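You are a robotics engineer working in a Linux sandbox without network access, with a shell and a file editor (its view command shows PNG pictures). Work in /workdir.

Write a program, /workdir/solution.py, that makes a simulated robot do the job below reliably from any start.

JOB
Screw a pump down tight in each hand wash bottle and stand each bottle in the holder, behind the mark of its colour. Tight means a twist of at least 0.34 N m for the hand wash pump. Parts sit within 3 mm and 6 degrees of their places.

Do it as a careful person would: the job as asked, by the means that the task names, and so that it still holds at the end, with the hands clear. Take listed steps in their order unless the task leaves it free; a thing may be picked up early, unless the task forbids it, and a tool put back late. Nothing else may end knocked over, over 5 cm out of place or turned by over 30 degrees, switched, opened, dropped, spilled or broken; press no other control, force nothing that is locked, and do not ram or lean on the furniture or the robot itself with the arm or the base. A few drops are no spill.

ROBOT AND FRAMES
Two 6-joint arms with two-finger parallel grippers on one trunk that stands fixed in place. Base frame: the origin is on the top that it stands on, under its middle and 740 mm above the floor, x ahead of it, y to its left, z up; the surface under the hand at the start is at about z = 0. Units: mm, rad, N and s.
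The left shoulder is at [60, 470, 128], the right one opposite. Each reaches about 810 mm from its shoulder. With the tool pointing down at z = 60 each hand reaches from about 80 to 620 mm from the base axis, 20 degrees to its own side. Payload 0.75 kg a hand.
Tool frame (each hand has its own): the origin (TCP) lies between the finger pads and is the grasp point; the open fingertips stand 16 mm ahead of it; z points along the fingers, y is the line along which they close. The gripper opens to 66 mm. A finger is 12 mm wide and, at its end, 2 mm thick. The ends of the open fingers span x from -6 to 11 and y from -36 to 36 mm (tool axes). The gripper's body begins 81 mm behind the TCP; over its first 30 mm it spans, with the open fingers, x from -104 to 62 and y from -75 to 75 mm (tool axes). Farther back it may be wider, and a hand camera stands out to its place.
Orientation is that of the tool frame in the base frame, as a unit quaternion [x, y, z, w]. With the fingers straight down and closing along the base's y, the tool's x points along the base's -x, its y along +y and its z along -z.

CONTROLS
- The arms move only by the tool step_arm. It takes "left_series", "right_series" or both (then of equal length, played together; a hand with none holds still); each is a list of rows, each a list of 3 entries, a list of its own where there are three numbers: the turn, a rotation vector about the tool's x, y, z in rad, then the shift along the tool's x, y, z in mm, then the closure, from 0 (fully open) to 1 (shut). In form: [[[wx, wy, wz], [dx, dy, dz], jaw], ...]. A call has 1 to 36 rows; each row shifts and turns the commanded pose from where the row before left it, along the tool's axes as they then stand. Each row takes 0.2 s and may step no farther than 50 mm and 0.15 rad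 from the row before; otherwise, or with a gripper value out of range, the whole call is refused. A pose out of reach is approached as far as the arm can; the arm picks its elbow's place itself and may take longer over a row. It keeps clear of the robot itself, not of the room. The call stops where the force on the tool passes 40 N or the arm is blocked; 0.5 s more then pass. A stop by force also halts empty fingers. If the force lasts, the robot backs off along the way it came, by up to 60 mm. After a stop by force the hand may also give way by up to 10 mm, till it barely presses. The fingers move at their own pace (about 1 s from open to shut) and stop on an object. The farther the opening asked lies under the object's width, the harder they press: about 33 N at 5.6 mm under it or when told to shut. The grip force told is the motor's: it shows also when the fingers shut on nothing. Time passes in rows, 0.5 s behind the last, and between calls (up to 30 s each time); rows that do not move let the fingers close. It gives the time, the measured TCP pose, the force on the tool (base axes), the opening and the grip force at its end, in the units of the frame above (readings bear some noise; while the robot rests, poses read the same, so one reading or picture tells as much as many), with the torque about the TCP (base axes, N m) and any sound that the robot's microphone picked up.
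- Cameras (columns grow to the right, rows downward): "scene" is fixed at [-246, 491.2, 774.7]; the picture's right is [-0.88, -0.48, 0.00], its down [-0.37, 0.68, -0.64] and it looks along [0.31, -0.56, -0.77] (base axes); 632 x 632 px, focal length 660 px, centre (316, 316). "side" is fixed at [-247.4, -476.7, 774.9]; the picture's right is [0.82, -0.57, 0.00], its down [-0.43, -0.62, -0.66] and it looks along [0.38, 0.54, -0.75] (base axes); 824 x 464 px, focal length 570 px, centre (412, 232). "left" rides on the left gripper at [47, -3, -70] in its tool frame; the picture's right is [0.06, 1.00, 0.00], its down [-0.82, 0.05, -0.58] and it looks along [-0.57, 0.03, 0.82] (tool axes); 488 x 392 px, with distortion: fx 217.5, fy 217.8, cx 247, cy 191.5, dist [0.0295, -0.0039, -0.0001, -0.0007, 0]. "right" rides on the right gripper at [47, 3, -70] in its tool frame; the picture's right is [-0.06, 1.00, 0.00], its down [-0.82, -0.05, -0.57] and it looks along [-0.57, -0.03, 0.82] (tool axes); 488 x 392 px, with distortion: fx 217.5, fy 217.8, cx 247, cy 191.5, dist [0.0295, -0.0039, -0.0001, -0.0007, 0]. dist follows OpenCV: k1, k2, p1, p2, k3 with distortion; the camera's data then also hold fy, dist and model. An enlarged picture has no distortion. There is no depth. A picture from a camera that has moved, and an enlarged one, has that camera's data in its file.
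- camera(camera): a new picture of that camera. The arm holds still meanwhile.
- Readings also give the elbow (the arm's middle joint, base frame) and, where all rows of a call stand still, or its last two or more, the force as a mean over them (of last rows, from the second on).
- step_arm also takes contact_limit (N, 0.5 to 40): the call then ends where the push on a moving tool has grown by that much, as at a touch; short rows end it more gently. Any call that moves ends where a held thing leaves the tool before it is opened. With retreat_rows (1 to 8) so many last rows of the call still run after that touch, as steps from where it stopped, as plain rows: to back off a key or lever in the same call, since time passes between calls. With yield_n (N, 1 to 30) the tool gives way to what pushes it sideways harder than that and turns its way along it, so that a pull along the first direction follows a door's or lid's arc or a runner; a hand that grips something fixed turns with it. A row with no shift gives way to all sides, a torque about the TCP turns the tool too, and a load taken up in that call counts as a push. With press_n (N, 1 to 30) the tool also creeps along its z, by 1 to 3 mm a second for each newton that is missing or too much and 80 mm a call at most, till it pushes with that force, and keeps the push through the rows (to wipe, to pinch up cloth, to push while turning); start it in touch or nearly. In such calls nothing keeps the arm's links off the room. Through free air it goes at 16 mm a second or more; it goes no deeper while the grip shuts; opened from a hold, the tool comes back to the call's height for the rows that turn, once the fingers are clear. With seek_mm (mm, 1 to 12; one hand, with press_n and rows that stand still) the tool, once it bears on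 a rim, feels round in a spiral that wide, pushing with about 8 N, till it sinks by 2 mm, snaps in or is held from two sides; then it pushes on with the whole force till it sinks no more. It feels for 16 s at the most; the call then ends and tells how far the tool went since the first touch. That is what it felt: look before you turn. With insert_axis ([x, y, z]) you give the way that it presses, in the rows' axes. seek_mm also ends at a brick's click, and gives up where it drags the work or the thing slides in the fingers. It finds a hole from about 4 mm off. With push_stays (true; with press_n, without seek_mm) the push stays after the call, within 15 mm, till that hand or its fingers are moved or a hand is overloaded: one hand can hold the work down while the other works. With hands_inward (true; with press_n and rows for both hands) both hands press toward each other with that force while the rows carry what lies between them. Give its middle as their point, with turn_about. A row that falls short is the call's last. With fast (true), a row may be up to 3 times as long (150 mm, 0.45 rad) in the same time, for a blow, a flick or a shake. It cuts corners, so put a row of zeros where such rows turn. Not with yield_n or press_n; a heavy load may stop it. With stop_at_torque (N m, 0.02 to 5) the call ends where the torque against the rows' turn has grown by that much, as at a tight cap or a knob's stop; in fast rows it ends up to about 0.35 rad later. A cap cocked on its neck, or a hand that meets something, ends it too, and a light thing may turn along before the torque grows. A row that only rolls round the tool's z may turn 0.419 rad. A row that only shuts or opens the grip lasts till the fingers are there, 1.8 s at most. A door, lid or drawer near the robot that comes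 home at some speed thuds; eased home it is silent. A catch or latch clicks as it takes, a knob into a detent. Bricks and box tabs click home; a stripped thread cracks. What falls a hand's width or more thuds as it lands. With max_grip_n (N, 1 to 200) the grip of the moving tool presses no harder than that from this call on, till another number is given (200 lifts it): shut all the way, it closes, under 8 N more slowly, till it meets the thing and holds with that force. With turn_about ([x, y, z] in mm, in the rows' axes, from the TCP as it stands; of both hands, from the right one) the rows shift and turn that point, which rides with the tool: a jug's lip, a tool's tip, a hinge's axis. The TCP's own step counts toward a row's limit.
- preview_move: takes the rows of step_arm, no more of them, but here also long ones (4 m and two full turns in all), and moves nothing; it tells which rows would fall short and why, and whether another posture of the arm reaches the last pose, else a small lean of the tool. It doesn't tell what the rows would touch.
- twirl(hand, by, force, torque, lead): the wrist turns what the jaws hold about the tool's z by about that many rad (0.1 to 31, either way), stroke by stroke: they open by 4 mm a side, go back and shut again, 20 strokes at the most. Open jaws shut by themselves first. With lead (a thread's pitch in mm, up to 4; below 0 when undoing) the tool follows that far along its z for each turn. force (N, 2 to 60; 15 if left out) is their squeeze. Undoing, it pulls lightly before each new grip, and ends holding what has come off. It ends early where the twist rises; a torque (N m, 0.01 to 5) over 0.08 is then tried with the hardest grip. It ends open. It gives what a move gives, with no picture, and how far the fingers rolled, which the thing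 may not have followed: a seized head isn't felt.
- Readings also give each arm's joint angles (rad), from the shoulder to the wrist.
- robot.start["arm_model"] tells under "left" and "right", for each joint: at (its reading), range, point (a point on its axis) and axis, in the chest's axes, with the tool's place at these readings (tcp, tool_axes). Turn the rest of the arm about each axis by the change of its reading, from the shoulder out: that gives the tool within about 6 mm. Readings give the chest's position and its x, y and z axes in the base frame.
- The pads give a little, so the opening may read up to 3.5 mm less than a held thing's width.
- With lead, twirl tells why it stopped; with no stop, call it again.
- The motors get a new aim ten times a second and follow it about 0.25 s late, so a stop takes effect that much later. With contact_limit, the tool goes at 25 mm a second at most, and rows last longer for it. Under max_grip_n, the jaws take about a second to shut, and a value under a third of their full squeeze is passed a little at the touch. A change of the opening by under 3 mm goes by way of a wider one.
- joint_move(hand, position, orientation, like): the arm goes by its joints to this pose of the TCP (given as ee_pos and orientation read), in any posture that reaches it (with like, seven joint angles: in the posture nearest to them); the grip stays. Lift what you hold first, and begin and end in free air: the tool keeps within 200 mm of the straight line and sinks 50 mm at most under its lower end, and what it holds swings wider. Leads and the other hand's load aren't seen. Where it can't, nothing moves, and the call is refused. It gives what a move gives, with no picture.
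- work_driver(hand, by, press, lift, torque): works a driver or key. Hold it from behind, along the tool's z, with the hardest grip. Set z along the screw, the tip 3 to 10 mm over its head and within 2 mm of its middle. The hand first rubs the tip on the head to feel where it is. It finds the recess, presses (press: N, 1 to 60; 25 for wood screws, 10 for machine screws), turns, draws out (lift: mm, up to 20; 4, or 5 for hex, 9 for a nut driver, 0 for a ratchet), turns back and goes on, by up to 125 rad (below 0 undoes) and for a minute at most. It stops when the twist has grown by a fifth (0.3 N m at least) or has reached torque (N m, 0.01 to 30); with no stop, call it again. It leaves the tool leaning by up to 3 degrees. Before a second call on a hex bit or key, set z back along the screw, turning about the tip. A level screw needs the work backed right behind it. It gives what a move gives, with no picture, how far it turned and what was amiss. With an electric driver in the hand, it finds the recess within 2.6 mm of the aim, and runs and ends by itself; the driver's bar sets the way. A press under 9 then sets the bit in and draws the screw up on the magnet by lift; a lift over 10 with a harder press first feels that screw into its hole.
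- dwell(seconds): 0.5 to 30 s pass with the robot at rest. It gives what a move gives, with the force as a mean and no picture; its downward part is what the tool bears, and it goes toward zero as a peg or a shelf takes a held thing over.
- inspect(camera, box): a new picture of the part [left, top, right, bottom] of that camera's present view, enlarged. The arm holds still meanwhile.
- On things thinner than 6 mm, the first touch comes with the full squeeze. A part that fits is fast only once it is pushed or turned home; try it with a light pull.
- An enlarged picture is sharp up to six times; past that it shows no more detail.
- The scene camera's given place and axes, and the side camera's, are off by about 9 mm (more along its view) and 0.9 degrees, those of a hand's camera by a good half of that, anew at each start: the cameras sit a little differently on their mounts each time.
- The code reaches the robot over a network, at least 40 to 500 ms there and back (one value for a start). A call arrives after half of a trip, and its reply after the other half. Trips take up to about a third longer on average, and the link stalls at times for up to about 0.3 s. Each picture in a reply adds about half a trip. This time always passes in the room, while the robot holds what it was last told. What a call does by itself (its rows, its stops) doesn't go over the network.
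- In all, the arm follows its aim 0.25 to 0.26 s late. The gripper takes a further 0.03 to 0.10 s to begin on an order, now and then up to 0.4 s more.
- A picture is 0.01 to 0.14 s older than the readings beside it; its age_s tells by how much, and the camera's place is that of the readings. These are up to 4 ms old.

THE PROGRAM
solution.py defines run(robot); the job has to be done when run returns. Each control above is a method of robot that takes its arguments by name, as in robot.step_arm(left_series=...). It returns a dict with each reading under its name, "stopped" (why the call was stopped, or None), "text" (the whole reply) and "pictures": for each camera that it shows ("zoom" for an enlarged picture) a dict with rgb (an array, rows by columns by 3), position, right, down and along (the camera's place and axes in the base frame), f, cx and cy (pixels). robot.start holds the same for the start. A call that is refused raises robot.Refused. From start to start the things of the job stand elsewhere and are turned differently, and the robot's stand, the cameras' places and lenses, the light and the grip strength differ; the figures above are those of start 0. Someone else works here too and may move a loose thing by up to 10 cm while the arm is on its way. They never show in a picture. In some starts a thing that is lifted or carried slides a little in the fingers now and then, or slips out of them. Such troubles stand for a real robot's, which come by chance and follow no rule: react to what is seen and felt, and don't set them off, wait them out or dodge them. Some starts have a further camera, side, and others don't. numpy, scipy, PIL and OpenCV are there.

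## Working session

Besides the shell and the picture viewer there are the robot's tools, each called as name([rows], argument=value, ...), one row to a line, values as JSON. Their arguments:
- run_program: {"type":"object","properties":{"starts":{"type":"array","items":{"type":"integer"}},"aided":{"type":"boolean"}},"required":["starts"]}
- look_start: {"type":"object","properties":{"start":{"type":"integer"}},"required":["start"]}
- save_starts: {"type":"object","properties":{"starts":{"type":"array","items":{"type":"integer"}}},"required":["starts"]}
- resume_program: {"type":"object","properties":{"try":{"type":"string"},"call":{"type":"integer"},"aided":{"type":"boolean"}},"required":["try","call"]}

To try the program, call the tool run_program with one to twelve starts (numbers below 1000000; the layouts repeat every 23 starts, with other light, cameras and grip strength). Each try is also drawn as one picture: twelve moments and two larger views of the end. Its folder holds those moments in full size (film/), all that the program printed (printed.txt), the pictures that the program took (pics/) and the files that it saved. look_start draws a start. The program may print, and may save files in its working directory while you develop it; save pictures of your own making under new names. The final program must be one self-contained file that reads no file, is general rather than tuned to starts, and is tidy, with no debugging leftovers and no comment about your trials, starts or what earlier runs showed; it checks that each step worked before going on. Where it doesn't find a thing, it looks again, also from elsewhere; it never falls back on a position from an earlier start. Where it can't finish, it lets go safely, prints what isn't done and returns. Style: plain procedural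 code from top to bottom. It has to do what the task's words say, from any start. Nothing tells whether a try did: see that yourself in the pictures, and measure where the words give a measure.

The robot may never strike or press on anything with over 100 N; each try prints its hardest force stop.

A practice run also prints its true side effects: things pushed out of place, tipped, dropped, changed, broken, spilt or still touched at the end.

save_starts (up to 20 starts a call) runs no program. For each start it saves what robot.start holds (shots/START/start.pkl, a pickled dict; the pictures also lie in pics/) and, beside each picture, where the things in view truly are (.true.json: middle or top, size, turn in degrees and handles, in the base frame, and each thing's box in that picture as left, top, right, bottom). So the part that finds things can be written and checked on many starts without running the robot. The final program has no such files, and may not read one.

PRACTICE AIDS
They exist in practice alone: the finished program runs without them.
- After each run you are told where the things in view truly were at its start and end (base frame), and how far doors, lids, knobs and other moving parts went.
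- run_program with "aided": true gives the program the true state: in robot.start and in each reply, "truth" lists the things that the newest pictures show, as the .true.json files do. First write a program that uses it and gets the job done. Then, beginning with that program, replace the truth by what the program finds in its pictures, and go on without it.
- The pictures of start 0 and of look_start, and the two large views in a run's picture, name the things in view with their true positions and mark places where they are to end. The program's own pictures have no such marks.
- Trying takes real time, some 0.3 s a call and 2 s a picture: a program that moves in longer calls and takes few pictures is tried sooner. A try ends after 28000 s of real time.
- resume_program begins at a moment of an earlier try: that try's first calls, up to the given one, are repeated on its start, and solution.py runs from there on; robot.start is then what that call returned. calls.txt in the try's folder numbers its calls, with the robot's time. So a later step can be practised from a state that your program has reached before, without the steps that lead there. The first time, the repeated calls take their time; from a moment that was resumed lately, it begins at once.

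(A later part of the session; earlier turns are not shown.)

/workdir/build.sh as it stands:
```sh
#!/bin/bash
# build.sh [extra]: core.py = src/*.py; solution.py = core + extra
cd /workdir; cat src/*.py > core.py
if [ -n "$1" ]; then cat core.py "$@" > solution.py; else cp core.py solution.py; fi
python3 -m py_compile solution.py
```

```bash
cd /workdir && cat src/55_find.py src/60_cal.py src/65_look.py
```

```text
# ---------------------------------------------------------------- finding things

# For each kind of thing: the height of its plan view, the plan's cell, the step in yaw, how far
# (turns, then shifts) it may be from a rough find, and the share of its outline
# that has to show.
SEARCH = {
    "holder": (27.5, 4.0, 0.1, [0.02, 0.02, 0.1, 20, 20, 2], 0.6),
    "leaflet": (8.0, 4.0, 0.05, [0.02, 0.02, 0.1, 25, 25, 3], 0.7),
    "bottle": (60.0, 3.0, 7.0, [0.005, 0.005, 0, 20, 20, 0.7], 0.55),
    "pump": (15.0, 3.0, 0.1, [0.015, 0.015, 0.15, 10, 10, 1.5], 0.55),
}
TABLE = np.array([[-85.0, -560.0], [600.0, 560.0]])


def resting(name):
    """The poses in which a thing rests on the table, but for its place and yaw."""
    if kind(name) != "pump":
        return [np.eye(4)]
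    return [frame([0, 0, 15.8], [-1, 0, 0], [0, side * np.cos(0.32), -np.sin(0.32)]) for side in (-1, 1)]


def pocket(bottle):
    """The pose in which a bottle is to end: in its pocket, with the nozzle as the leaflet shows it."""
    return levelled(S["things"]["holder"]) @ flat(*POCKETS[bottle.split()[0]], 0, POCKET_FLOOR)


def at_rest(name, T):
    """The pose nearest to T in which a thing rests on the table, or a bottle in its pocket."""
    if name in S["tight"] and "holder" in S["things"] and np.linalg.norm((T - pocket(name))[:2, 3]) < 20:
        return moved(levelled(T), POCKET_FLOOR * UP)
    if kind(name) != "pump":
        return levelled(T)
    poses = [flat(T[0, 3], T[1, 3], bearing(-T[:3, 2])) @ rest for rest in resting(name)]
    return max(poses, key=lambda rest: rest[:3, 0] @ T[:3, 0])


def stencil(name, T, cell):
    """Weights that add up to a thing's contrast against its surroundings, as seen from above."""
    if name == "leaflet":
        parts = [oblong(0, -85, 210, 11, 0)]
    else:
        parts = shape(name)[0][0]
    half = int(max(np.linalg.norm(apply(T, P)[:, :2], axis=1).max() for P in parts) / cell) + 8
    inside = np.zeros((2 * half + 1,) * 2, np.uint8)
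    for P in parts:
        hull = cv2.convexHull((16 * (apply(T, P)[:, :2] / cell + half)).astype(np.int32))
        cv2.fillConvexPoly(inside, hull, 1, shift=4)
    away = cv2.distanceTransform(1 - inside, cv2.DIST_L2, 3)
    outside = (away > 1.2) & (away < 6)
    if name == "leaflet":
        x, y = (np.indices(inside.shape)[::-1] - half) * cell
        outside &= x * T[0, 1] + y * T[1, 1] < -78
    return (inside / inside.sum() - outside / outside.sum()).astype(np.float32)


def rough_finds(view, name, near, radius):
    """The poses, best first, at which a plan view of the table looks most like the thing."""
    level, cell, yaw_step = SEARCH[kind(name)][:3]
    rim = radius + (260 if name == "leaflet" else 130)
    low, high = np.maximum(TABLE[0], near - rim), np.minimum(TABLE[1], near + rim)
    x, y = np.meshgrid(*(np.arange(a, b, cell) for a, b in zip(low, high)))
    P = np.dstack([x, y, np.full(x.shape, level)])
    coarse = P[1::4, 1::4]
    seen = visible(view, coarse.reshape(-1, 3), list(S["things"])).reshape(coarse.shape[:2])
    if name != "leaflet" and "leaflet" in S["things"]:
        seen &= ~behind_leaflet(view, coarse)
    seen = cv2.resize(seen.astype(np.uint8), x.shape[::-1], interpolation=cv2.INTER_NEAREST) > 0
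    if seen.sum() < 100:
        return []
    uv, cue = pixels(view, P), shape(name)[0][1]
    plan, light = sample(view[cue], uv), sample(view["light"], uv)
    if cue in COLOURS:
        plan = plan / (light + 15)
        plan = (plan - np.median(plan[seen])) / 0.3
    else:
        plan = np.log((plan + 10) / (np.percentile(plan[seen], 30) + 10)) / (1.5 if cue == "white" else 1.1)
    plan = np.where(seen, np.clip(plan, 0, 1), 0.3).astype(np.float32)
    poses = [flat(0, 0, yaw) @ rest for rest in resting(name) for yaw in np.arange(0, 2 * np.pi, yaw_step)]
    if name == "leaflet":
        poses = [T for T in poses if T[0, 1] > 0.5]
    best, which = np.full(x.shape, -1.0), np.zeros(x.shape, int)
    for k, T in enumerate(poses):
        score = cv2.filter2D(plan, -1, stencil(name, T, cell), borderType=cv2.BORDER_REPLICATE)
        which[score > best] = k
        best = np.maximum(best, score)
    best[np.hypot(x - near[0], y - near[1]) > radius] = -1
    finds, least = [], max(0.2, 0.55 * best.max())
    while len(finds) < 4 and best.max() > least:
        at = np.unravel_index(best.argmax(), best.shape)
        finds.append(moved(poses[which[at]], [x[at], y[at], 0]))
        best[np.hypot(x - x[at], y - y[at]) < 25] = -1
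    if name == "holder":
        finds = [T @ flat(0, 0, yaw) for T in finds for yaw in (0, np.pi)]
    return finds


def behind_leaflet(view, P):
    """Which points the leaflet covers in a view."""
    face = apply(S["things"]["leaflet"], shape("leaflet")[0][0][0])
    hull = cv2.convexHull(pixels(view, face).astype(np.float32))[:, 0]
    sides, to = np.roll(hull, -1, 0) - hull, pixels(view, P)[..., None, :] - hull
    return (sides[:, 0] * to[..., 1] - sides[:, 1] * to[..., 0] > 0).all(-1)


def nozzle_found(view, bottle, T):
    """A bottle's pose, turned to where a view shows its pump's nozzle, if that is plainly elsewhere."""
    poses = [T @ flat(0, 0, turn) for turn in np.arange(0, 2 * np.pi, 0.2)]
    scores = []
    for turned in poses:
        E = edges(view, "pump top", moved(turned, S["collar"][bottle] * UP), 2.5, [bottle])
        scores.append(E[E[:, 0] > 17, 7].sum())
    return poses[np.argmax(scores)] if max(scores) > 1.2 * scores[0] + 3 else T


def match(view, name, T, spread=None):
    """Fits a thing that should be about at T. Returns what fit does, or None if it is not there."""
    *_, usual, share = SEARCH[kind(name)]
    reaches = (7, 5, 3, 2, 1.5) if kind(name) == "pump" else (16, 11, 7, 4, 2.5, 1.5)
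    spread = np.array(usual if spread is None else spread, float)
    result = fit(view, name, at_rest(name, T), spread, reaches)
    if name in S["collar"]:
        spread[2] = 0.2
        result = fit(view, name, at_rest(name, nozzle_found(view, name, result[0])), spread, reaches[2:])
    twins = [other for other in S["things"] if other != name and kind(other) == kind(name) == "pump"]
    apart = all(ball_gap(placed(result[0], name), placed(where(twin), twin)) > -4 for twin in twins)
    enough = result[2] > 0.45 * len(outline_points(view, name, result[0]))
    return result if result[1] > share and enough and apart else None


def find(view, name, near=(200.0, 0.0), radius=700.0, spread=None):
    """Looks for a thing on the table in one view. Returns what fit does, or None."""
    best = None
    for T in rough_finds(view, name, np.array(near[:2]), radius):
        result = match(view, name, T, spread)
        if result and (best is None or result[1] * result[2] > 1.05 * best[1] * best[2]):
            best = result
        if best and best[1] > (0.93 if name == "holder" else 0.8):
            break
    return best


# ---------------------------------------------------------------- learning where the hands truly are

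# Where each hand's camera is meant to sit in the tool's frame.
MOUNT = {"left": frame([47.25, -2.9, -70.5], [-0.5744, 0.035, 0.8178], [0.0606, 0.9982, 0]),
         "right": frame([47.25, 2.9, -70.5], [-0.5744, -0.035, 0.8178], [-0.0606, 0.9982, 0])}
# How far an arm may be off: its joints' zeros, its camera's mount and its foot.
ARM_SPREAD = np.r_[0.02, 0.012, 0.012, 0.05, 0.015, 0.05, [0.01] * 3, [6.0] * 3, [0.008] * 3, [2.0] * 3]


def set_errors(hand, v):
    foot = flat(*SHOULDER[hand][:2])
    S[hand].update(errors=v.copy(), offset=v[:6].copy(), mount=MOUNT[hand] @ twist(v[6:12]),
                   base=foot @ twist(v[12:]) @ inv(foot))


def sighting(view, T, information, era):
    """The holder as a hand saw it. era counts how often the holder had been moved by then."""
    floor = np.diag([0.001] * 3 + [0.25] * 3) ** 2
    turned = np.kron(np.eye(2), T[:3, :3])
    doubt = 0.15 * turned.T @ np.linalg.inv(information + 1e-3 * np.eye(6)) @ turned + floor
    return dict(hand=view["camera"], angles=view["angles"], seen=inv(view["eye"]) @ T, era=era,
                weights=np.linalg.cholesky(np.linalg.inv(doubt)).T)


def solve_arms(sightings):
    """Finds both arms' errors and the holder's place together. Returns each sighting's misfit."""
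    hands, Q, seen, eras, weights = (np.array([s[key] for s in sightings])
                                     for key in ("hand", "angles", "seen", "era", "weights"))
    spread = np.r_[ARM_SPREAD, ARM_SPREAD, [1, 300, 300] * (eras.max() + 1)]
    holder = levelled(S["things"]["holder"])

    def misses(v):
        eyes = np.zeros_like(seen)
        for hand, errors in zip(HANDS, v[:36].reshape(2, 18)):
            set_errors(hand, errors)
            eyes[hands == hand] = chain(hand, Q[hands == hand] + errors[:6])[0] @ S[hand]["mount"]
        places = np.array([holder @ flat(x, y, yaw) for yaw, x, y in v[36:].reshape(-1, 3)])
        D = np.linalg.inv(eyes @ seen) @ places[eras]
        d = np.c_[Rotation.from_matrix(D[:, :3, :3]).as_rotvec(), D[:, :3, 3]]
        return np.r_[np.einsum("nij,nj->ni", weights, d).ravel(), v / spread]

    v = np.r_[S["left"]["errors"], S["right"]["errors"], np.zeros(len(spread) - 36)]
    for loss, steps in (("linear", 3), ("cauchy", 8)):
        v = least_squares(misses, v, x_scale=spread, loss=loss, f_scale=2.5, max_nfev=steps, method="dogbox").x
    misfit = np.sqrt((misses(v)[:6 * len(sightings)].reshape(-1, 6) ** 2).mean(1))
    S["things"]["holder"] = holder @ flat(v[-2], v[-1], v[-3])
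    return misfit


# ---------------------------------------------------------------- looking about

BOTTLES = ("blue bottle", "purple bottle")


def near_hand(point):
    return "left" if point[1] > 0 else "right"


def park(hand):
    """Takes a hand high up to its own side, its camera toward the middle of the table."""
    side = -SENSE[hand]
    travel(hand, ik(hand, frame([210, side * 380, 340], [0, -side * 0.2, -1], [0, side, 0]))[0])


def viewpoints(hand, target, distances, slopes, margin, count=500):
    """Rows of joint angles from which the hand's camera has the target above its fingers."""
    random, poses = S["random"], []
    for _ in range(count):
        slope, roll = random.uniform(*slopes), random.uniform(-np.pi, np.pi)
        back = np.cos(slope) * heading(random.uniform(-np.pi, np.pi)) + np.sin(slope) * UP
        aim = frame(target + random.uniform(*distances) * back, -back, heading(roll))
        poses.append(aim @ pose(rot([-random.uniform(0.25, 0.45), random.uniform(-0.2, 0.2), 0]), 0))
    Q = ik(hand, np.array(poses) @ inv(S[hand]["mount"]))
    Q = Q[slack(hand, Q) > 0.08]
    return Q[clearance(hand, Q) > margin] if len(Q) else Q


def share_in_view(view, name):
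    return visible(view, outline_points(view, name, S["things"][name], 8), [name]).mean()


def glance(cameras, names):
    """Notes roughly where those of the things are that are still missing."""
    for camera in cameras:
        if all(name in S["things"] for name in names):
            return
        view = picture(camera)
        for name in names:
            found = None if name in S["things"] else find(view, name)
            if found:
                S["things"][name] = found[0]


def sweep(names):
    """Looks for things, from ever new places, till each is roughly found."""
    glance(S["fixed"], names)
    for attempt in range(14):
        missing = [name for name in names if name not in S["things"]]
        if not missing:
            return
        hand = HANDS[attempt % 2]
        if attempt >= 2:
            park(OTHER[hand])
            target = np.array([S["random"].uniform(0, 400), -SENSE[hand] * S["random"].uniform(0, 400), 0])
            Q = viewpoints(hand, target, (400, 480), (1.0, 1.57), 60)
            Q = Q[chain(hand, Q)[0][:, 2, 3] > 320] if len(Q) else Q
            if len(Q):
                travel(hand, Q[np.abs(Q - angles(hand)).sum(1).argmin()])
        glance([hand], names)
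    missing = [name for name in names if name not in S["things"]]
    if missing:
        raise Trouble("not found: " + ", ".join(missing))


def refind(view, name):
    """A thing's pose in a view, where it was or within a hand's span of that; else None."""
    T = S["things"][name]
    found = match(view, name, T)
    if not found or found[1] < 0.8:
        found = max(filter(None, [found, find(view, name, T[:2, 3], 150)]), key=lambda f: f[1], default=None)
    log("   refind", view["camera"], name, found and (found[0][:3, 3] - T[:3, 3], found[1], found[2]))
    return found and found[0]


def recheck(view, names):
    """Brings the places of things up to date from a hand's view. Returns those that it found."""
    found = {name: refind(view, name) for name in names if name in S["things"] and share_in_view(view, name) > 0.55}
    found = {name: T for name, T in found.items() if T is not None}
    S["things"].update(found)
    return set(found)


def examine(name):
    """Takes a hand's camera to where it sees a thing well, and notes the thing's place."""
    tried = []
    for _ in range(6):
        sweep([name])
        T = S["things"][name]
        hand = near_hand(T[:3, 3])
        park(OTHER[hand])
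        target = corners(name, T, 0).mean(0)
        distances = (430, 560) if name == "leaflet" else (230, 330)
        Q = viewpoints(hand, target, distances, (0.5 if name == "leaflet" else 0.8, 1.3), 45)
        Q = [q for q in Q if all(np.abs(q - old).max() > 0.6 for old in tried)]
        Q = sorted(Q, key=lambda q: np.abs(q - angles(hand)).sum())[:40]
        if Q:
            tried.append(max(Q, key=lambda q: min(share_in_view(blank_view(hand, q), name), 0.95)))
            travel(hand, tried[-1])
            if recheck(picture(hand), [name]):
                return
        del S["things"][name]
    raise Trouble(f"the {name} was not found")


def survey():
    """Makes sure of the place of every thing."""
    names, sure = ["leaflet", "holder", *BOTTLES, *S["pumps"]], set()
    for hand in HANDS:
        park(hand)
    S["floor"] = 120.0
    sweep(names)
    for hand in HANDS:
        sure |= recheck(picture(hand), [name for name in names if name not in sure or
                                        near_hand(S["things"][name][:3, 3]) == hand])
    for name in names:
        if name not in sure:
            examine(name)
    for hand in HANDS:
        park(hand)
    S["floor"] = 0.0


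def align(camera):
    """Corrects a fixed camera's pose, so that it shows the things where the hands' cameras do."""
    view, points, seen = picture(camera), [], []
    for name, T in S["things"].items():
        found = find(view, name, T[:2, 3], 70)
        if found:
            X = apply(inv(found[0]), outline_points(view, name, found[0], 12))
            X = X * [0, 0, 1] if kind(name) in ("pump", "bottle") else X
            points.append(apply(T, X))
            seen.append(pixels(view, apply(found[0], X)))

    def misses(d):
        uv = pixels(dict(view, eye=view["eye"] @ twist(d)), np.vstack(points))
        return np.r_[(uv - np.vstack(seen)).ravel(), d / [0.005, 0.005, 0.005, 3, 3, 5]]

    if len(points) >= 3:
        S["fixed"][camera] = view["eye"] @ twist(least_squares(misses, np.zeros(6), loss="soft_l1").x)
        S["aligned"].append(camera)


def watch():
    """Looks, without moving, whether someone has shifted a thing, and notes its new place."""
    left = [name for name in S["things"] if not any(name in S[hand]["load"] or name == S[hand]["steadies"]
                                                    for hand in HANDS)]
    for camera in [*HANDS, *S["aligned"]]:
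        names = [name for name in left if share_in_view(blank_view(camera), name) > 0.7]
        view = picture(camera) if names else None
        for name in names:
            T = refind(view, name)
            if T is not None:
                left.remove(name)
                if np.linalg.norm((T - where(name))[:2, 3]) > (35 if name == "leaflet" else 14):
                    log("MOVED", name, T[:3, 3])
                    S["things"][name] = T


def calibrate():
    """Shows the holder to both hands in many postures, and learns from that how the arms are off."""
    sightings, good, era = [], {hand: [] for hand in HANDS}, 0
    for turn in range(10):
        hand = HANDS[turn % 2]
        if min(len(seen) for seen in good.values()) >= 9:
            return
        park(OTHER[hand])
        distances, margin = ((260, 360), 60) if len(good[hand]) < 3 else ((190, 320), 35)
        Q = viewpoints(hand, S["things"]["holder"][:3, 3], distances, (0.75, 1.57), margin)[:60]
        Q = [q for q in Q if share_in_view(blank_view(hand, q), "holder") > 0.9]
        chosen = []
        while len(chosen) < min(5, len(Q)):
            chosen.append(Q[cdist(Q, good[hand] + chosen + [angles(hand)]).min(1).argmax()])
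        while chosen:
            travel(hand, chosen.pop(cdist(chosen, [angles(hand)]).argmin()), margin=margin)
            view, holder = picture(hand), S["things"]["holder"]
            loose = [0.1] * 3 + [30] * 3
            found = match(view, "holder", holder, loose)
            if not found or found[1] < 0.9:
                found = find(view, "holder", holder[:2, 3], 170, loose)
            if not found:
                continue
            if np.linalg.norm(found[0][:2, 3] - holder[:2, 3]) > (70, 40, 25, 15, 10)[min(len(good[hand]), 4)]:
                era += 1
            sightings.append(sighting(view, found[0], found[3], era))
            misfit = solve_arms(sightings)
            good = {h: [s["angles"] for s, m in zip(sightings, misfit) if s["hand"] == h and m < 3] for h in HANDS}
            log("cal", hand, era, found[1], found[0][:3, 3] - holder[:3, 3], misfit.max())
    raise Trouble("the arms could not be measured against the holder")
```

```bash
cd /workdir && cat src/70_plan.py src/90_main.py x_dev.py
```

```text
# ---------------------------------------------------------------- choosing grips and places

# How the steadying hand leans and how high it grips; how high the TCP is on a bottle's neck.
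SIDE_LEAN, SIDE_HEIGHT, NECK_GRIP = 0.235, 52.0, 115.0
# How high a collar's middle is as the tube's end clears the neck, and as the collar rests on the neck.
ABOVE_NECK, ON_NECK = 230.0, 112.5
# The fingers' opening round a collar or a neck.
AJAR = 45.0
CIRCLE = np.arange(-12, 12) * np.pi / 12
PLACES = np.array([[x, y, 0.0] for x in range(-20, 330, 15) for y in range(-360, 361, 15)])


def backed(T, distance):
    return moved(T, -distance * T[:3, 2])


def side_grip(place, azimuth):
    ahead = np.cos(SIDE_LEAN) * heading(azimuth) - np.sin(SIDE_LEAN) * UP
    return frame(place + SIDE_HEIGHT * UP, ahead, -UP)


def top_grip(point, azimuth, tilt=0.0):
    """A pose that points down, with its x toward the azimuth, and leans that way by tilt."""
    return frame(point, -UP, heading(azimuth)) @ pose(rot([0, -tilt, 0]), 0)


def lying_grip(T, tilt, turn=0.0):
    """A pose on the collar of a pump that lies at T."""
    return backed(top_grip(T[:3, 3], bearing(T[:3, 2]) + turn, tilt), 6)


def standing_grip(bottle, T, turn, tilt=0.0):
    """A pose on the collar of the pump in a bottle at T, with the nozzle between the fingers."""
    return backed(top_grip(T[:3, 3] + S["collar"][bottle] * UP, bearing(T[:3, 0]) + turn, tilt), 7)


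def grip_leeway(hand, grips, skip, opening=AJAR, other=None, backs=(0, 35, 70)):
    """The least leeway along the straight way in to each of some grips."""
    poses = [backed(T, back) for T in grips for back in backs]
    room = leeway(hand, poses, skip, opening, other).reshape(len(grips), -1).min(1)
    jumps = np.abs(np.diff(ik(hand, np.array(poses)).reshape(len(grips), -1, 6), axis=1)).max((1, 2))
    return np.where(jumps < 0.7, room, np.minimum(room, -1.0))


def fitting_grip(hand, pump, skip=(), other=None):
    """The best grip for taking a lying pump to a bottle, in the pump's frame, and its leeway."""
    T = S["things"][pump]
    grips = [lying_grip(T, tilt) for tilt in (0.58, 0.5, 0.42)]
    room = grip_leeway(hand, grips, (pump, "table", *skip), other=other, backs=(0, 35, 70, 105))
    best = (np.minimum(room, 18) - 2 * np.arange(len(grips))).argmax()
    return inv(T) @ grips[best], room[best]


def insertion_leeway(hand, place, grip, skip, other=None):
    """The leeway for lowering a pump into a bottle and drawing the hand back, for each yaw in CIRCLE."""
    down, up = ([flat(*place[:2], yaw, z) @ grip for yaw in CIRCLE] for z in (ON_NECK, ABOVE_NECK))
    swing = np.abs(ik(hand, np.array(down)) - ik(hand, np.array(up))).max(1)
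    room = np.minimum(grip_leeway(hand, down, skip, other=other, backs=(0, 45)), leeway(hand, up, skip, AJAR, other))
    return np.where(swing < 0.9, room, -1.0)


def screwing_room(hand, place, skip):
    """The least clearance of a hand that rolls all round on a collar at place."""
    Q = ik(hand, top_grip(place + ON_NECK * UP, 0.0)).repeat(len(CIRCLE), 0)
    Q[:, 5] = CIRCLE
    return clearance(hand, Q, skip, AJAR).min()


def spot_gaps(name, poses):
    """How far a thing would be from the table's edge and all else, at each of some poses."""
    balls, poses = placed(np.eye(4), name), np.array(poses)
    P = balls[:, :3] @ poses[:, :3, :3].transpose(0, 2, 1) + poses[:, None, :3, 3]
    others = np.vstack([placed(T, other) for other, T in S["things"].items() if kind(other) in BALLS and other != name])
    near = (cdist(P.reshape(-1, 3), others[:, :3]) - others[:, 3]).min(1).reshape(P.shape[:2])
    return (np.minimum(np.minimum(near, P[..., 0] - TABLE[0, 0]), room_gap(P)) - balls[:, 3]).min(1)


@contextmanager
def supposing(poses):
    """For a while, takes things to be at other poses, or away where the pose is None."""
    real = S["things"]
    S["things"] = {name: T for name, T in {**real, **poses}.items() if T is not None}
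    try:
        yield
    finally:
        S["things"] = real


def workable(bottle, pump, top, place, azimuth, margin):
    """Whether one hand can steady a bottle at a place while the other, top, fetches the pump and screws it in."""
    side, hold, skip = OTHER[top], side_grip(place, azimuth), (bottle, "table", "arm")
    if grip_leeway(side, [hold], skip, OPEN)[0] < margin - 3 or screwing_room(top, place, skip) < margin:
        return False
    if not pump:
        return True
    with supposing({bottle: flat(*place[:2])}):
        grip, free = fitting_grip(top, pump, other=ik(side, hold))
    return free > margin and insertion_leeway(top, place, grip, (bottle, pump), ik(side, hold)).max() > margin


def stations(bottle, pump, top):
    """Yields (place, azimuth of the steadying hand) for work on a bottle, best first. pump may be None."""
    side, skip = OTHER[top], (bottle, "table", "arm")
    places = np.r_[[S["things"][bottle][:3, 3] * [1, 1, 0]], PLACES]
    gaps = spot_gaps(bottle, [flat(*place[:2]) for place in places])
    apart = cdist(places, places)
    way = dijkstra(apart * (apart < 35) * (gaps > 11), indices=0).clip(0, 1000)
    near = (gaps > 14) & (np.linalg.norm((places - SHOULDER[top])[:, :2], axis=1) < 500) & (way < (400 if pump else 2000))
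    tries = [(k, bearing(places[k] - SHOULDER[side]) + turn) for k in np.flatnonzero(near)
             for turn in np.arange(-1.2, 1.21, 0.12)]
    room = leeway(side, [side_grip(places[k], azimuth) for k, azimuth in tries], skip) if tries else []
    merit = [min(free, gaps[k], 22) - 0.02 * way[k] + 8 * (k == 0) + 0.08 * min(places[k, 0], 40)
             for free, (k, _) in zip(room, tries)]
    for i in [i for i in np.argsort(merit)[::-1] if room[i] > 9][:300]:
        place, azimuth = places[tries[i][0]], tries[i][1]
        if workable(bottle, pump, top, place, azimuth, 12):
            yield place, azimuth


def pump_spots(pump, hand):
    """Poses to which a lying pump may be shifted for the hand to take it well, best first."""
    T = at_rest(pump, S["things"][pump])
    centred = moved(T, -T[:3, 3] * [1, 1, 0])
    spots = [(flat(x, y, turn) @ centred, turn) for x, y, _ in PLACES[::3] for turn in CIRCLE[::2]
             if np.hypot(x - T[0, 3], y - T[1, 3]) < 330 and near_hand([x, y]) == hand]
    gaps = spot_gaps(pump, [spot for spot, _ in spots])
    spots = [(*spots[k], gaps[k]) for k in np.flatnonzero(gaps > 15)]
    room = grip_leeway(hand, [lying_grip(spot, 0.58) for spot, _, _ in spots], (pump, "table", "arm"))
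    merit = [min(gap, 50) + min(free, 40) + 0.05 * spot[0, 3] - 0.1 * np.linalg.norm((spot - T)[:3, 3])
             - 4 * abs(turn) + S["random"].uniform(0, 10) for (spot, turn, gap), free in zip(spots, room)]
    return [spots[i][0] for i in np.argsort(merit)[::-1] if room[i] > 18]


def clearing_spots(bottle, pump, top):
    """Poses to which a pump may be shifted so that there is a good station for the bottle."""
    with supposing({pump: None}):
        free = list(islice(stations(bottle, None, top), 0, 120, 10))
    spots = pump_spots(pump, top)[:300]

    def suits(spot, place, azimuth):
        with supposing({pump: spot}):
            return spot_gaps(bottle, [flat(*place[:2])])[0] > 25 and workable(bottle, pump, top, place, azimuth, 15)

    for place, azimuth in free:
        good = list(islice((spot for spot in spots if suits(spot, place, azimuth)), 30))
        if len(good) > 4:
            return good
    return spots[:60]


def carrying_grips(name):
    """The poses in which a hand may take a thing from above, each with a penalty."""
    T = S["things"][name]
    if kind(name) == "pump":
        return [(lying_grip(T, tilt, turn), 10 * abs(tilt) + turn) for turn in (0, np.pi)
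                for tilt in np.arange(-0.6, 0.61, 0.15)]
    if name in S["collar"]:
        return [(standing_grip(name, T, turn, tilt), 25 * abs(tilt)) for turn in (0, np.pi)
                for tilt in np.arange(-0.45, 0.46, 0.15)]
    return [(top_grip(T[:3, 3] + NECK_GRIP * UP, azimuth, tilt), 40 * abs(tilt))
            for azimuth in CIRCLE for tilt in (-0.2, 0, 0.2)]


def level_route(hand, grip, start, goal, height):
    """Legs of a way that takes a held thing, level and that high, from above one pose to above another."""
    held = moved(start, -start[:3, 3] * [1, 1, 0]) @ grip

    def joints(X):
        return ik(hand, np.array([flat(300 * x, 300 * y, turn, height) @ held for x, y, turn in X]))

    ends = np.array([[*start[:2, 3] / 300, 0], [*goal[:2, 3] / 300, bearing((goal @ inv(start))[:3, 0])]])
    if np.nanmax(np.abs(np.diff(joints(np.linspace(*ends, 40))[:, 5])), initial=0) > np.pi:
        ends[1, 2] -= 2 * np.pi * np.sign(ends[1, 2])
    return route(hand, ends, 9, ("table", "arm"), joints)


def plan_carry(name, goals, height):
    """A hand, its grip in the thing's frame and one of the goals that it can carry it to; or None."""
    T, skip = at_rest(name, S["things"][name]), (name, "table", "arm")
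    grips, choices = carrying_grips(name), []
    for hand in HANDS if goals else ():
        for (grip, penalty), free in zip(grips, grip_leeway(hand, [grip for grip, _ in grips], skip)):
            if free < 0:
                continue
            ends = np.array(goals) @ inv(T) @ grip
            swings = np.abs(ik(hand, ends) - ik(hand, grip)).sum(1)
            for k, (room, swing) in enumerate(zip(grip_leeway(hand, ends, skip), swings)):
                if room > 6:
                    merit = min(free, 25) + min(room, 25) - penalty - 2 * swing - 10 * k / len(goals)
                    choices.append((merit, hand, inv(T) @ grip, goals[k]))
    for _, hand, grip, goal in sorted(choices, key=lambda choice: -choice[0])[:8]:
        S[hand]["load"] = {name: inv(grip)}
        try:
            level_route(hand, grip, T, goal, height)
            return hand, grip, goal
        except Trouble:
            continue
        finally:
            S[hand]["load"] = {}
    return None


def plan_stopover(bottle, goals, height):
    """A plan that takes a bottle to a free spot from which it can be carried on to a goal; or None."""
    here, end = S["things"][bottle], goals[0]
    spots = [flat(x, y, bearing(end[:3, 0])) for x, y, _ in PLACES[::2] if np.hypot(*(here[:2, 3] - [x, y])) > 25]
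    spots = [spot for spot, gap in zip(spots, spot_gaps(bottle, spots)) if gap > 15]
    spots.sort(key=lambda spot: abs(spot[1, 3]) + 0.3 * np.linalg.norm((spot - end)[:2, 3]) + S["random"].uniform(0, 120))
    for spot in spots[:12]:
        with supposing({bottle: spot}):
            onward = plan_carry(bottle, goals, height)
        plan = onward and plan_carry(bottle, [spot], height)
        if plan:
            return plan
    return None


# ---------------------------------------------------------------- the job

def begin(robot):
    """Sets up the state, and draws both hands up and back from the things."""
    S.update(robot=robot, now=robot.start, lens=robot.start["pictures"], random=np.random.default_rng(0),
             things={}, pumps=["first pump", "second pump"], collar={}, tight=set(), aligned=[], floor=120.0)
    S["fixed"] = {camera: given_eye(data) for camera, data in S["lens"].items() if camera not in HANDS}
    for hand in HANDS:
        S[hand] = dict(jaw=0.0, drag=np.zeros(6), load={}, laden=False, steadies=None)
        set_errors(hand, np.zeros(18))
        S[hand]["command"] = rest_command(hand)
    for hand in HANDS:
        T = tool(hand)
        goal = SHOULDER[hand] + 270 * heading(bearing(T[:3, 3] - SHOULDER[hand])) + 212 * UP
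        follow(hand, paced(hand, line(hand, T, pose(T[:3, :3], goal)), 36))


def standing_right(bottle):
    """Whether a bottle, as last seen, stands in its pocket."""
    if bottle not in S["tight"] or not {bottle, "holder"} <= set(S["things"]):
        return False
    return np.linalg.norm((S["things"][bottle] - pocket(bottle))[:2, 3]) < 8


def put_back(hand, name):
    """Returns a held thing to where it was taken from."""
    home = S[hand]["home"]
    if kind(name) == "bottle":
        carry(hand, name, home, HIGH_CARRY if where(name)[2, 3] > 2 * LOW_CARRY else LOW_CARRY)
    elif where(name)[2, 3] > 100:
        bring(hand, name, moved(where(name), max(ABOVE_NECK - where(name)[2, 3], 0) * UP))
        travel(hand, ik(hand, moved(home, 25 * UP) @ inv(S[hand]["load"][name]))[0], 30)
    else:
        carry(hand, name, home, max(where(name)[2, 3] - home[2, 3], LOW_CARRY))
    set_down(hand, name, home)


def let_go():
    """Sets down what the hands hold, frees them and takes them up; the steadying hand goes last."""
    S["floor"] = 0.0
    for hand in sorted(HANDS, key=lambda hand: S[hand]["steadies"] is not None):
        for free in (put_back_load, open_up, park):
            try:
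                free(hand)
            except Trouble as trouble:
                print("While letting go:", trouble)


def put_back_load(hand):
    for name in list(S[hand]["load"]):
        if width(hand) > 20:
            put_back(hand, name)


def open_up(hand):
    if S[hand]["jaw"] == 1 or tool(hand)[2, 3] < 150:
        release(hand, 50)


def work(attempt):
    """Does all that is still to be done; raises Trouble where a step fails."""
    if "measured" not in S:
        for hand in HANDS:
            park(hand)
        S["floor"] = 120.0
        sweep(["leaflet", "holder"])
        calibrate()
        S["measured"] = True
    survey()
    for camera in S["fixed"]:
        if camera not in S["aligned"]:
            align(camera)
    mark("surveyed")
    order = BOTTLES[::-1] if attempt % 2 else BOTTLES
    for bottle in order:
        if bottle not in S["tight"]:
            fit_pump(bottle)
    for bottle in order:
        if not standing_right(bottle):
            shift(bottle, [pocket(bottle)], [HIGH_CARRY], lambda hand, name, _: lower_into_pocket(hand, name))
            mark("stood " + bottle)
    survey()
    if not all(standing_right(bottle) for bottle in BOTTLES):
        raise Trouble("a bottle is not in its pocket")


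def run(robot):
    begin(robot)
    for attempt in range(8):
        try:
            work(attempt)
            print("Both pumps are tight and both bottles stand in the holder.")
            return
        except Trouble as trouble:
            print("Trouble:", trouble)
            let_go()
    for bottle in BOTTLES:
        if bottle not in S["tight"]:
            print(f"Not done: the {bottle} has no tight pump.")
        if not standing_right(bottle):
            print(f"Not done: the {bottle} is not in the holder.")

import pickle,sys,time,traceback
np.set_printoptions(precision=2,suppress=True,linewidth=200)
def log(*a):
    print('%6.1f'%S['now'].get('time_s',0),'#%d'%CALLS[0],*[fmt(x) for x in a],flush=True)
def fmt(x):
    if isinstance(x,(tuple,list)): return '('+' '.join(fmt(y) for y in x)+')'
    if isinstance(x,float): return '%.2f'%x
    return str(x)
def save_state(name='state.pkl'):
    pickle.dump({k:v for k,v in S.items() if k!='robot'},open(name,'wb'))
def mark(text):
    if 'robot' in S: save_state('s%d.pkl'%CALLS[0])
    log('MARK',text,'cpu %.0f'%time.process_time(),{n:(T[:3,3].round(1).tolist()) for n,T in S['things'].items()})
CALLS=[0]
class Counting:
    def __init__(s,r): s.r=r; s.start=r.start; s.Refused=r.Refused
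    def __getattr__(s,k):
        f=getattr(s.r,k)
        def g(**kw):
            r=f(**kw); CALLS[0]+=1
            if r.get('stopped'): log('   STOP',r['stopped'])
            known=('time_s','left_','right_','chest')
            extra=[l for l in r.get('text','').split('\n') if l and not l.startswith(known)]
            if extra and k=='step_arm': log('   TEXT',str(extra)[:300])
            return r
        return g
def load_state(robot,path,calls=0):
    S.update(pickle.load(open(path,'rb'))); S['robot']=Counting(robot); CALLS[0]=calls
    if 'left_ee_pos' in robot.start: S['now']=robot.start
def ft(hand):
    n=S['now']; return 'F',np.array(n.get(hand+'_mean force',n[hand+'_contact_force'])),'M',np.array(n[hand+'_torque']),'w',n[hand+'_grip_width'],n[hand+'_grip_force']
def snap(*cams):
    for c in cams:
        if c in S['lens']: S['robot'].camera(camera=c)
_picture=picture
def picture(camera,points=None):
    v=_picture(camera,points)
    pickle.dump(dict({k:x for k,x in v.items() if k not in ('rgb','light','white','blue','purple')},state={k:S[k] for k in ('things','collar','tight','now','left','right')}),open('v%d.pkl'%CALLS[0],'wb'))
    return v
_let_go=let_go
def let_go():
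    traceback.print_exc(file=sys.stdout); mark('trouble'); _let_go(); mark('let go')
_run=run
def run(robot):
    _run(Counting(robot)); mark('end')
```

```bash
cd /workdir && cat src/80_work.py; cat t3.py
```

```text
# ---------------------------------------------------------------- taking, carrying and setting down

# How high things are carried over the table, and over the holder.
LOW_CARRY, HIGH_CARRY = 8.0, 41.0


def sight(hand, name):
    """Looks closely at a thing from where the hand is. Notes its place and returns the view."""
    T = S["things"][name]
    view = picture(hand, corners(name, T, 15))
    found = match(view, name, T)
    log("sight", hand, name, found and (found[0][:3, 3], found[0][:3, 3] - T[:3, 3], found[1], found[2]))
    if found and found[1] > 0.65:
        S["things"][name] = found[0]
    elif not recheck(picture(hand), [name]):
        raise Trouble(f"the {name} is not where it was")
    return view


def grasp(hand, name, grip, thickness):
    """Slides the open hand to a grip and closes it."""
    if slide(hand, grip, 6, within=1.0):
        raise Trouble(f"the {hand} hand met something on its way to the {name}")
    log("at grip", untwist(inv(grip) @ tool(hand)))
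    if abs(set_jaws(hand, 0) - thickness) > 4:
        raise Trouble(f"the {name} is not in the {hand} hand")
    log("gripped", untwist(inv(grip) @ tool(hand)), *ft(hand))


def take(hand, name, grip_at, opening, thickness):
    """Closes a hand on a thing. grip_at gives the tool's pose from the thing's."""
    def before(distance):
        return backed(grip_at(S["things"][name]), distance)

    def check_room():
        if grip_leeway(hand, [before(0)], (name, "table"), opening)[0] < -4:
            raise Trouble(f"the {hand} hand has no room at the {name}")

    if abs(width(hand) - opening) > 3:
        set_jaws(hand, opening)
    check_room()
    way = np.vstack(route(hand, [angles(hand), ik(hand, before(70))[0]], 22))
    for q in way[chain(hand, way)[0][:, 2, 3] > 180][-1:]:
        travel(hand, q)
    watch()
    for _ in range(3):
        check_room()
        travel(hand, ik(hand, before(70))[0])
        sight(hand, name)
        if np.linalg.norm((before(70) - tool(hand))[:3, 3]) < 14:
            break
    check_room()
    slide(hand, before(32), within=2.0)
    sight(hand, name)
    if np.linalg.norm((before(32) - tool(hand))[:3, 3]) > 9:
        raise Trouble(f"the {name} has moved under the hand")
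    grasp(hand, name, before(0), thickness)


def pick(hand, name, grip):
    """Takes hold of a thing in order to carry it, at a grip given in the thing's frame."""
    open_bottle = kind(name) == "bottle" and name not in S["collar"]
    take(hand, name, lambda T: T @ grip, AJAR, 24.5 if open_bottle else 30.5)
    T = S["things"][name]
    S[hand].update(load={name: inv(tool(hand)) @ T}, home=at_rest(name, T), laden=kind(name) == "bottle")


def in_hand(hand, name):
    """Checks that a thing is still held, and measures how it lies. Returns the grip in its frame."""
    if width(hand) < 20:
        raise Trouble(f"the {name} has slipped out of the hand")
    T = where(name)
    view = picture(hand, corners(name, T, 12))
    found = best_fit(view, name, T, [0.04, 0.1, 0.08, 2.5, 1, 3.5], tool(hand))
    log("in hand", name, untwist(inv(tool(hand)) @ found[0] @ inv(T) @ tool(hand)) * [57, 57, 57, 1, 1, 1], found[0][:3, 3], found[1], found[2], *ft(hand))
    if found[1] < 0.55:
        raise Trouble(f"the {name} does not lie in the hand as it should")
    S[hand]["load"][name] = inv(tool(hand)) @ found[0]
    return inv(S[hand]["load"][name])


def bring(hand, name, T, speed=5, within=None):
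    """Takes a held thing along a straight line to a pose."""
    if slide(hand, T @ inv(S[hand]["load"][name]), speed, within):
        raise Trouble(f"the {hand} arm was stopped while it held the {name}")


def release(hand, distance=70):
    """Opens a hand and draws it back along its fingers."""
    for name in S[hand]["load"]:
        S["things"][name] = at_rest(name, where(name))
    opening = OPEN if S[hand]["steadies"] else max(AJAR, width(hand))
    S[hand].update(load={}, laden=False, steadies=None)
    set_jaws(hand, opening)
    slide(hand, backed(tool(hand), distance))


def carry(hand, name, goal, height):
    """Lifts a held thing and takes it, level, to above a pose."""
    start = at_rest(name, where(name))
    start[2, 3] = at_rest(name, flat(*TABLE[0]) @ start)[2, 3]
    bring(hand, name, moved(start, height * UP))
    grip = in_hand(hand, name)
    if np.linalg.norm((where(name) - moved(start, height * UP))[:3, 3]) > 3:
        bring(hand, name, moved(start, height * UP))
    run_legs(hand, level_route(hand, grip, start, goal, height), 16)
    in_hand(hand, name)


def set_down(hand, name, goal):
    """Lowers a held thing to a pose in which it rests, and lets go."""
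    bring(hand, name, moved(goal, 3 * UP), within=2.0)
    S[hand]["laden"] = False
    bring(hand, name, moved(goal, -1.0 * UP), 2)
    log("down", (where(name) - goal)[:3, 3], *ft(hand))
    release(hand)
    sight(hand, name)


def lower_into_pocket(hand, bottle):
    """Stands a bottle that hangs over the holder in its pocket."""
    for attempt in range(7):
        if not recheck(picture(hand), ["holder"]):
            watch()
        in_hand(hand, bottle)
        goal = pocket(bottle)
        if np.linalg.norm((goal - where(bottle))[:2, 3]) > 12:
            raise Trouble("the holder has moved")
        aim = moved(goal, 1.8 * (attempt > 1) * heading(2.4 * attempt))
        bring(hand, bottle, moved(aim, (HOLDER_TOP + 4 - POCKET_FLOOR) * UP), 3, within=0.8)
        log("over", (where(bottle) - goal)[:3, 3], *ft(hand))
        bring(hand, bottle, moved(aim, (HOLDER_TOP - 7 - POCKET_FLOOR) * UP), 2)
        log("into", (where(bottle) - goal)[:3, 3], *ft(hand))
        in_hand(hand, bottle)
        if where(bottle)[2, 3] < HOLDER_TOP - 3.5:
            return set_down(hand, bottle, goal)
        bring(hand, bottle, moved(goal, (HIGH_CARRY - 4 - POCKET_FLOOR) * UP))
    raise Trouble(f"the {bottle} does not go into its pocket")


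def shift(name, goals, heights, end=set_down):
    """Carries a thing to one of some poses, as low as it can, if need be by way of a stopover."""
    for hand in HANDS:
        if S[hand]["jaw"] < 1 and tool(hand)[2, 3] < 150:
            park(hand)
    for stopover in (True, False):
        for height in heights:
            last = plan = plan_carry(name, goals, height)
            if not plan and stopover and kind(name) == "bottle":
                plan = plan_stopover(name, goals, height)
            if plan:
                break
        else:
            raise Trouble(f"no hand can carry the {name} to its place")
        hand, grip, goal = plan
        log("SHIFT", name, hand, goal[:3, 3], height, bool(last))
        park(OTHER[hand])
        pick(hand, name, grip)
        carry(hand, name, goal, height)
        if last:
            return end(hand, name, goal)
        set_down(hand, name, goal)


# ---------------------------------------------------------------- fitting a pump

# The twist that counts as tight, and the wrist's own friction that shows in its reading.
TIGHT, WRIST_FRICTION = 0.34, 0.06
PITCH = 3.2
# The wrist rolls between minus and plus this angle.
ROLL = 2.85


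def steady(hand, bottle, azimuth):
    """Grips a standing bottle from the side."""
    take(hand, bottle, lambda T: side_grip(T[:3, 3], azimuth), OPEN, 55.5)
    S[hand]["steadies"] = bottle


def insert(hand, pump, bottle):
    """Takes a lying pump and lowers it into a steadied bottle till its collar rests on the neck."""
    grip, room = fitting_grip(hand, pump)
    pick(hand, pump, grip)
    bring(hand, pump, moved(where(pump), -35 * tool(hand)[:3, 2]))
    grip = in_hand(hand, pump)
    room = insertion_leeway(hand, S["things"][bottle][:3, 3], grip, (bottle, pump))
    best = (np.minimum(room, 25) + 0.2 * (np.roll(room, 1) + np.roll(room, -1)).clip(0, 40)).argmax()
    if room[best] < 4:
        raise Trouble(f"the {hand} hand has no room over the {bottle}")

    def over(height, tip_first):
        T = flat(*S["things"][bottle][:2, 3], CIRCLE[best], height)
        return moved(T, -3 * tip_first * T[:3, 0])

    travel(hand, ik(hand, over(ABOVE_NECK, True) @ grip)[0], 30)
    in_hand(hand, pump)
    sight_neck(hand, bottle)
    for attempt in range(3):
        bring(hand, pump, over(ABOVE_NECK - 10, True), within=1.5)
        for height, tip_first, within in ((203, True, None), (150, False, 1.5), (126, False, 1.0), (ON_NECK, False, None)):
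            bring(hand, pump, over(height, tip_first), 5 if height > 130 else 3, within)
            in_hand(hand, pump)
            off = where(pump) - over(height, tip_first)
            if np.linalg.norm(off[:3, 3]) > 6 or lean(where(pump)) > 0.12 or off[2, 3] > 3.5:
                break
        else:
            S["collar"][bottle] = ON_NECK
            S["things"][bottle] = flat(*S["things"][bottle][:2, 3], bearing(where(pump)[:3, 0]))
            S[hand]["load"] = {}
            S["pumps"].remove(pump)
            del S["things"][pump]
            return release(hand, 45)
        bring(hand, pump, over(ABOVE_NECK, True))
        in_hand(hand, pump)
        sight_neck(hand, bottle)
    raise Trouble(f"the {pump} does not go into the {bottle}")


def sight_neck(hand, bottle):
    """Measures a steadied bottle's place past the pump that hangs over it."""
    T = S["things"][bottle]
    view, neck = picture(hand, corners(bottle, T, 10)), bottle.replace("bottle", "neck")
    fits = [fit(view, neck, moved(T, [x, y, 0]), [0.005, 0.005, 0, 4, 4, 1], (2, 1.5, 1.2), own=[bottle])
            for x in (-3, 0, 3) for y in (-3, 0, 3)]
    found = max(fits, key=lambda result: result[1] - 0.03 * np.linalg.norm((result[0] - T)[:2, 3]))
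    log("neck", found[0][:3, 3] - T[:3, 3], found[1], found[2])
    if found[1] > 0.75 and found[2] > 40:
        S["things"][bottle] = levelled(found[0])


def sight_collar(hand, bottle):
    """Measures the pump in a bottle: notes its height and its nozzle's way, and returns its lean."""
    view = sight(hand, bottle)
    T = moved(S["things"][bottle], S["collar"][bottle] * UP)
    found = best_fit(view, "pump top", T, [0.04, 0.04, 0.1, 2.5, 2.5, 3], own=[bottle], widths=(3, 5, 9))
    log("collar", found[0][:3, 3], found[0][:3, 2], found[1], found[2])
    if found[1] < 0.65:
        raise Trouble(f"the pump does not sit in the {bottle} as it should")
    S["things"][bottle], S["collar"][bottle] = levelled(found[0]), found[0][2, 3]
    return lean(found[0])


def twist_felt(hand):
    """The torque against the hand's clockwise roll, as the wrist's motor reads it."""
    axis = Rotation.from_quat(S["now"][hand + "_orientation"]).as_matrix()[:, 2]
    return -np.dot(S["now"][hand + "_torque"], axis)


def take_collar(hand, bottle, way):
    """Grips a pump's collar from above, with the wrist wound back for a stroke that way (1 is clockwise)."""
    def wound(turn):
        roll = way * SENSE[hand] * ik(hand, standing_grip(bottle, S["things"][bottle], turn))[0, 5]
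        return roll if roll > 0.05 - ROLL else np.inf

    for _ in range(2):
        turn = min((0, np.pi), key=wound)
        travel(hand, ik(hand, backed(standing_grip(bottle, S["things"][bottle], turn), 48))[0], margin=10)
        tilt = sight_collar(hand, bottle)
        grip = standing_grip(bottle, S["things"][bottle], turn)
        if abs(ik(hand, grip)[0, 5] - angles(hand)[5]) < 0.4:
            break
    grasp(hand, "collar", grip, 30.5)
    return tilt


def stroke(hand, bottle, way, readings):
    """Rolls the gripped pump till the wrist is at its end, the pump is tight or the fingers slip.

    Adds each twist felt to readings, and returns how far it rolled since the twist began to rise.
    """
    start, T = tool(hand), S["things"][bottle]
    first = ik(hand, start)[0, 5]
    rolled, rise, span = 0.0, 0.0, ROLL - way * SENSE[hand] * first
    while rolled < span - 0.01 and rise < 0.85:
        firm = way > 0 and len(readings) > 0 and readings[-1] > idle_twist(readings) + 0.09
        angle = min(0.07 if firm else 0.25 if len(readings) > 20 else 0.35, span - rolled)
        rolled, rise = rolled + angle, rise + angle if firm else 0.0
        Q = ik(hand, moved(start, -way * (0.8 + PITCH * (rolled - rise) / (2 * np.pi)) * UP)).repeat(3, 0)
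        Q[:, 5] = first + way * SENSE[hand] * (rolled - angle * np.array([2, 1, 0]) / 3)
        if follow(hand, Q) or width(hand) < 20:
            raise Trouble(f"the {hand} hand lost its hold on the pump")
        readings.append(twist_felt(hand))
        log("roll", rolled, rise, readings[-1], (tool(hand) - start)[:3, 3], *ft(hand), "|", *ft(OTHER[hand])[:4])
        if way > 0 and readings[-1] > tight_reading(readings) + 0.1:
            break
    S["things"][bottle] = T @ flat(0, 0, -way * rolled)
    S["collar"][bottle] -= way * PITCH * (rolled - rise) / (2 * np.pi)
    release(hand, 48)
    return rise


def idle_twist(readings):
    """What the wrist reads while the pump runs freely on its thread."""
    return np.clip(np.median(readings), 0.08, 0.2)


def tight_reading(readings):
    """What the wrist reads at the least twist that counts as tight."""
    return TIGHT + max(WRIST_FRICTION, idle_twist(readings) - 0.06)


def screw(hand, bottle):
    """Turns the pump in a steadied bottle, stroke by stroke, till it is down and tight."""
    readings, slips = [], 0
    for _ in range(12):
        take_collar(hand, bottle, 1)
        slips += stroke(hand, bottle, 1, readings) > 0.8
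        peak, least = max(readings), tight_reading(readings)
        if peak < least + (0.1 if slips < 2 else 0.03):
            continue
        if sight_collar(hand, bottle) < 0.06 and S["collar"][bottle] < ON_NECK - 2.8:
            log("TIGHT", bottle, peak, least, S["collar"][bottle])
            return S["tight"].add(bottle)
        for _ in range(2):
            take_collar(hand, bottle, -1)
            stroke(hand, bottle, -1, [])
        readings, slips = [], 0
    raise Trouble(f"the pump in the {bottle} does not get tight")


def next_pump(bottle):
    """The free pump for a bottle, such that both bottles have short ways to their pumps."""
    others = [other for other in BOTTLES if other != bottle and other not in S["collar"]]

    def apart(a, b):
        return np.sum((S["things"][a] - S["things"][b])[:2, 3] ** 2)

    return min(S["pumps"], key=lambda pump: apart(bottle, pump) - sum(apart(other, pump) for other in others))


def fit_pump(bottle):
    """Brings a bottle to where both hands can work on it, and screws a pump into it."""
    pump = None if bottle in S["collar"] else next_pump(bottle)
    top = near_hand(S["things"][pump or bottle][:3, 3])
    for _ in range(3):
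        handy = not pump or fitting_grip(top, pump, (bottle, "arm"))[1] > 12
        station = next(stations(bottle, pump, top), None) if handy else None
        if station or not pump:
            break
        shift(pump, clearing_spots(bottle, pump, top), [LOW_CARRY, HIGH_CARRY])
    if not station:
        raise Trouble(f"there is no place to work on the {bottle}")
    place, azimuth = station
    log("STATION", bottle, pump, top, place, azimuth)
    if np.linalg.norm(place[:2] - S["things"][bottle][:2, 3]) > 1:
        shift(bottle, [flat(*place[:2], yaw) for yaw in sorted(CIRCLE, key=abs)], [LOW_CARRY, HIGH_CARRY])
    park(top)
    steady(OTHER[top], bottle, azimuth)
    mark("steadied " + bottle)
    if pump:
        insert(top, pump, bottle)
    screw(top, bottle)
    park(top)
    release(OTHER[top])
    park(OTHER[top])
    mark("fitted " + bottle)


"""dry run of the whole plan with perfect arms and eyes. usage: t3.py starts seed [jitter]"""
from dev import *
import traceback
MSG=[]; ST={}; core.ft=lambda h:()
core.angles=lambda h:S[h]['q']
core.motor_angles=core.angles
core.width=lambda h:S[h]['w']
def follow(h,Q,**k):
    Q=np.atleast_2d(Q); ST['rows']+=len(Q)+3
    assert not np.isnan(Q).any()
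    ST['jump']=max(ST['jump'],np.abs(np.diff(np.r_[[S[h]['q']],Q],axis=0)).max())
    S[h]['q']=Q[-1].copy()
core.follow=follow
def set_jaws(h,o,**k):
    S[h]['jaw']=max(1-o/OPEN,0); S[h]['w']=o if o else ST['thick']; ST['rows']+=11; return S[h]['w']
core.set_jaws=set_jaws
_g=core.grasp
def grasp(h,n,g,t): ST['thick']=t; _g(h,n,g,t)
core.grasp=grasp
core.settle=lambda *a,**k:None
core.sight=lambda *a:None; core.watch=lambda:None; core.sight_neck=lambda *a:None; core.sight_collar=lambda *a:0
core.in_hand=lambda h,n:inv(S[h]['load'][n]); core.picture=lambda *a:None; core.recheck=lambda *a:True
def felt(h):
    d=np.abs(S[h]['q'][5]-ST.get('roll',S[h]['q'][5])); ST['roll']=S[h]['q'][5]
    ST['turned']+=d if d<0.4 else 0.3
    return 0.12+max(0,ST['turned']-ST['need'])*1.1
core.twist_felt=felt
_s=core.screw
def screw(h,b): ST.update(turned=0,need=S['random'].uniform(8.5,12)); _s(h,b)
core.screw=screw
_fr=core.find_route
def fr(h,e,m,s,j,c):
    t=time.time(); r=_fr(h,e,m,s,j,c)
    if c>110 and r: MSG.append('[m%.0f]'%m)
    return r
core.find_route=fr
def lg(*a):
    if a[0]=='SHIFT': MSG.append('%s%s %s h%d (%.0f,%.0f)'%('' if a[5] else 'VIA ',a[1].replace(' bottle',''),a[2][0],a[4],*a[3][:2]))
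    if a[0]=='STATION': MSG.append('ST(%.0f,%.0f)'%tuple(a[4][:2]))
def jitter(rnd):
    name=rnd.choice([n for n in S['things'] if n!='leaflet']); T=S['things'][name]
    for _ in range(200):
        T2=moved(T,rnd.uniform(40,100)*heading(rnd.uniform(0,6.3)))
        if name=='holder':
            S['things'][name]=T2
            ok=all(spot_gaps(n,[S['things'][n]])[0]>8 for n in S['things'] if kind(n) in BALLS) and room_gap(corners('holder',T2,0),('holder',)).min()>8
            S['things'][name]=T
        else: ok=spot_gaps(name,[T2])[0]>8
        if ok: S['things'][name]=T2; MSG.append('<%s %.0f %.0f>'%(name,*T2[:2,3])); return
def dry(s,seed,jit):
    st=setup(s); S['random']=np.random.default_rng(s+seed); MSG.clear(); t=time.time(); core.log=lg
    ST.clear(); ST.update(rows=0,jump=0)
    for h in HANDS:
        side=-SENSE[h]; S[h].update(q=ik(h, frame([210, side * 380, 340], [0, -side * 0.2, -1], [0, side, 0]))[0],w=66.)
    if jit: jitter(np.random.default_rng(1000*seed+s))
    try:
        for b in BOTTLES: core.fit_pump(b)
        for b in BOTTLES: core.stand(b) if hasattr(core,'stand') else core.shift(b, [pocket(b)], [HIGH_CARRY], lambda hand, name, _: lower_into_pocket(hand, name))
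    except Trouble as e: MSG.append('FAIL '+str(e)+' @'+'>'.join(f.name for f in traceback.extract_tb(e.__traceback__)[1:]))
    print(s,' | '.join(MSG),'jump %.2f sim %.0fs cpu %.0fs'%(ST['jump'],ST['rows']*.2,time.time()-t),flush=True)
if __name__=='__main__':
    for s in eval(sys.argv[1]): dry(s,int(sys.argv[2]),len(sys.argv)>3)
```

```bash
cd /workdir && ./build.sh x_dev.py
```

```text
(no output)
```

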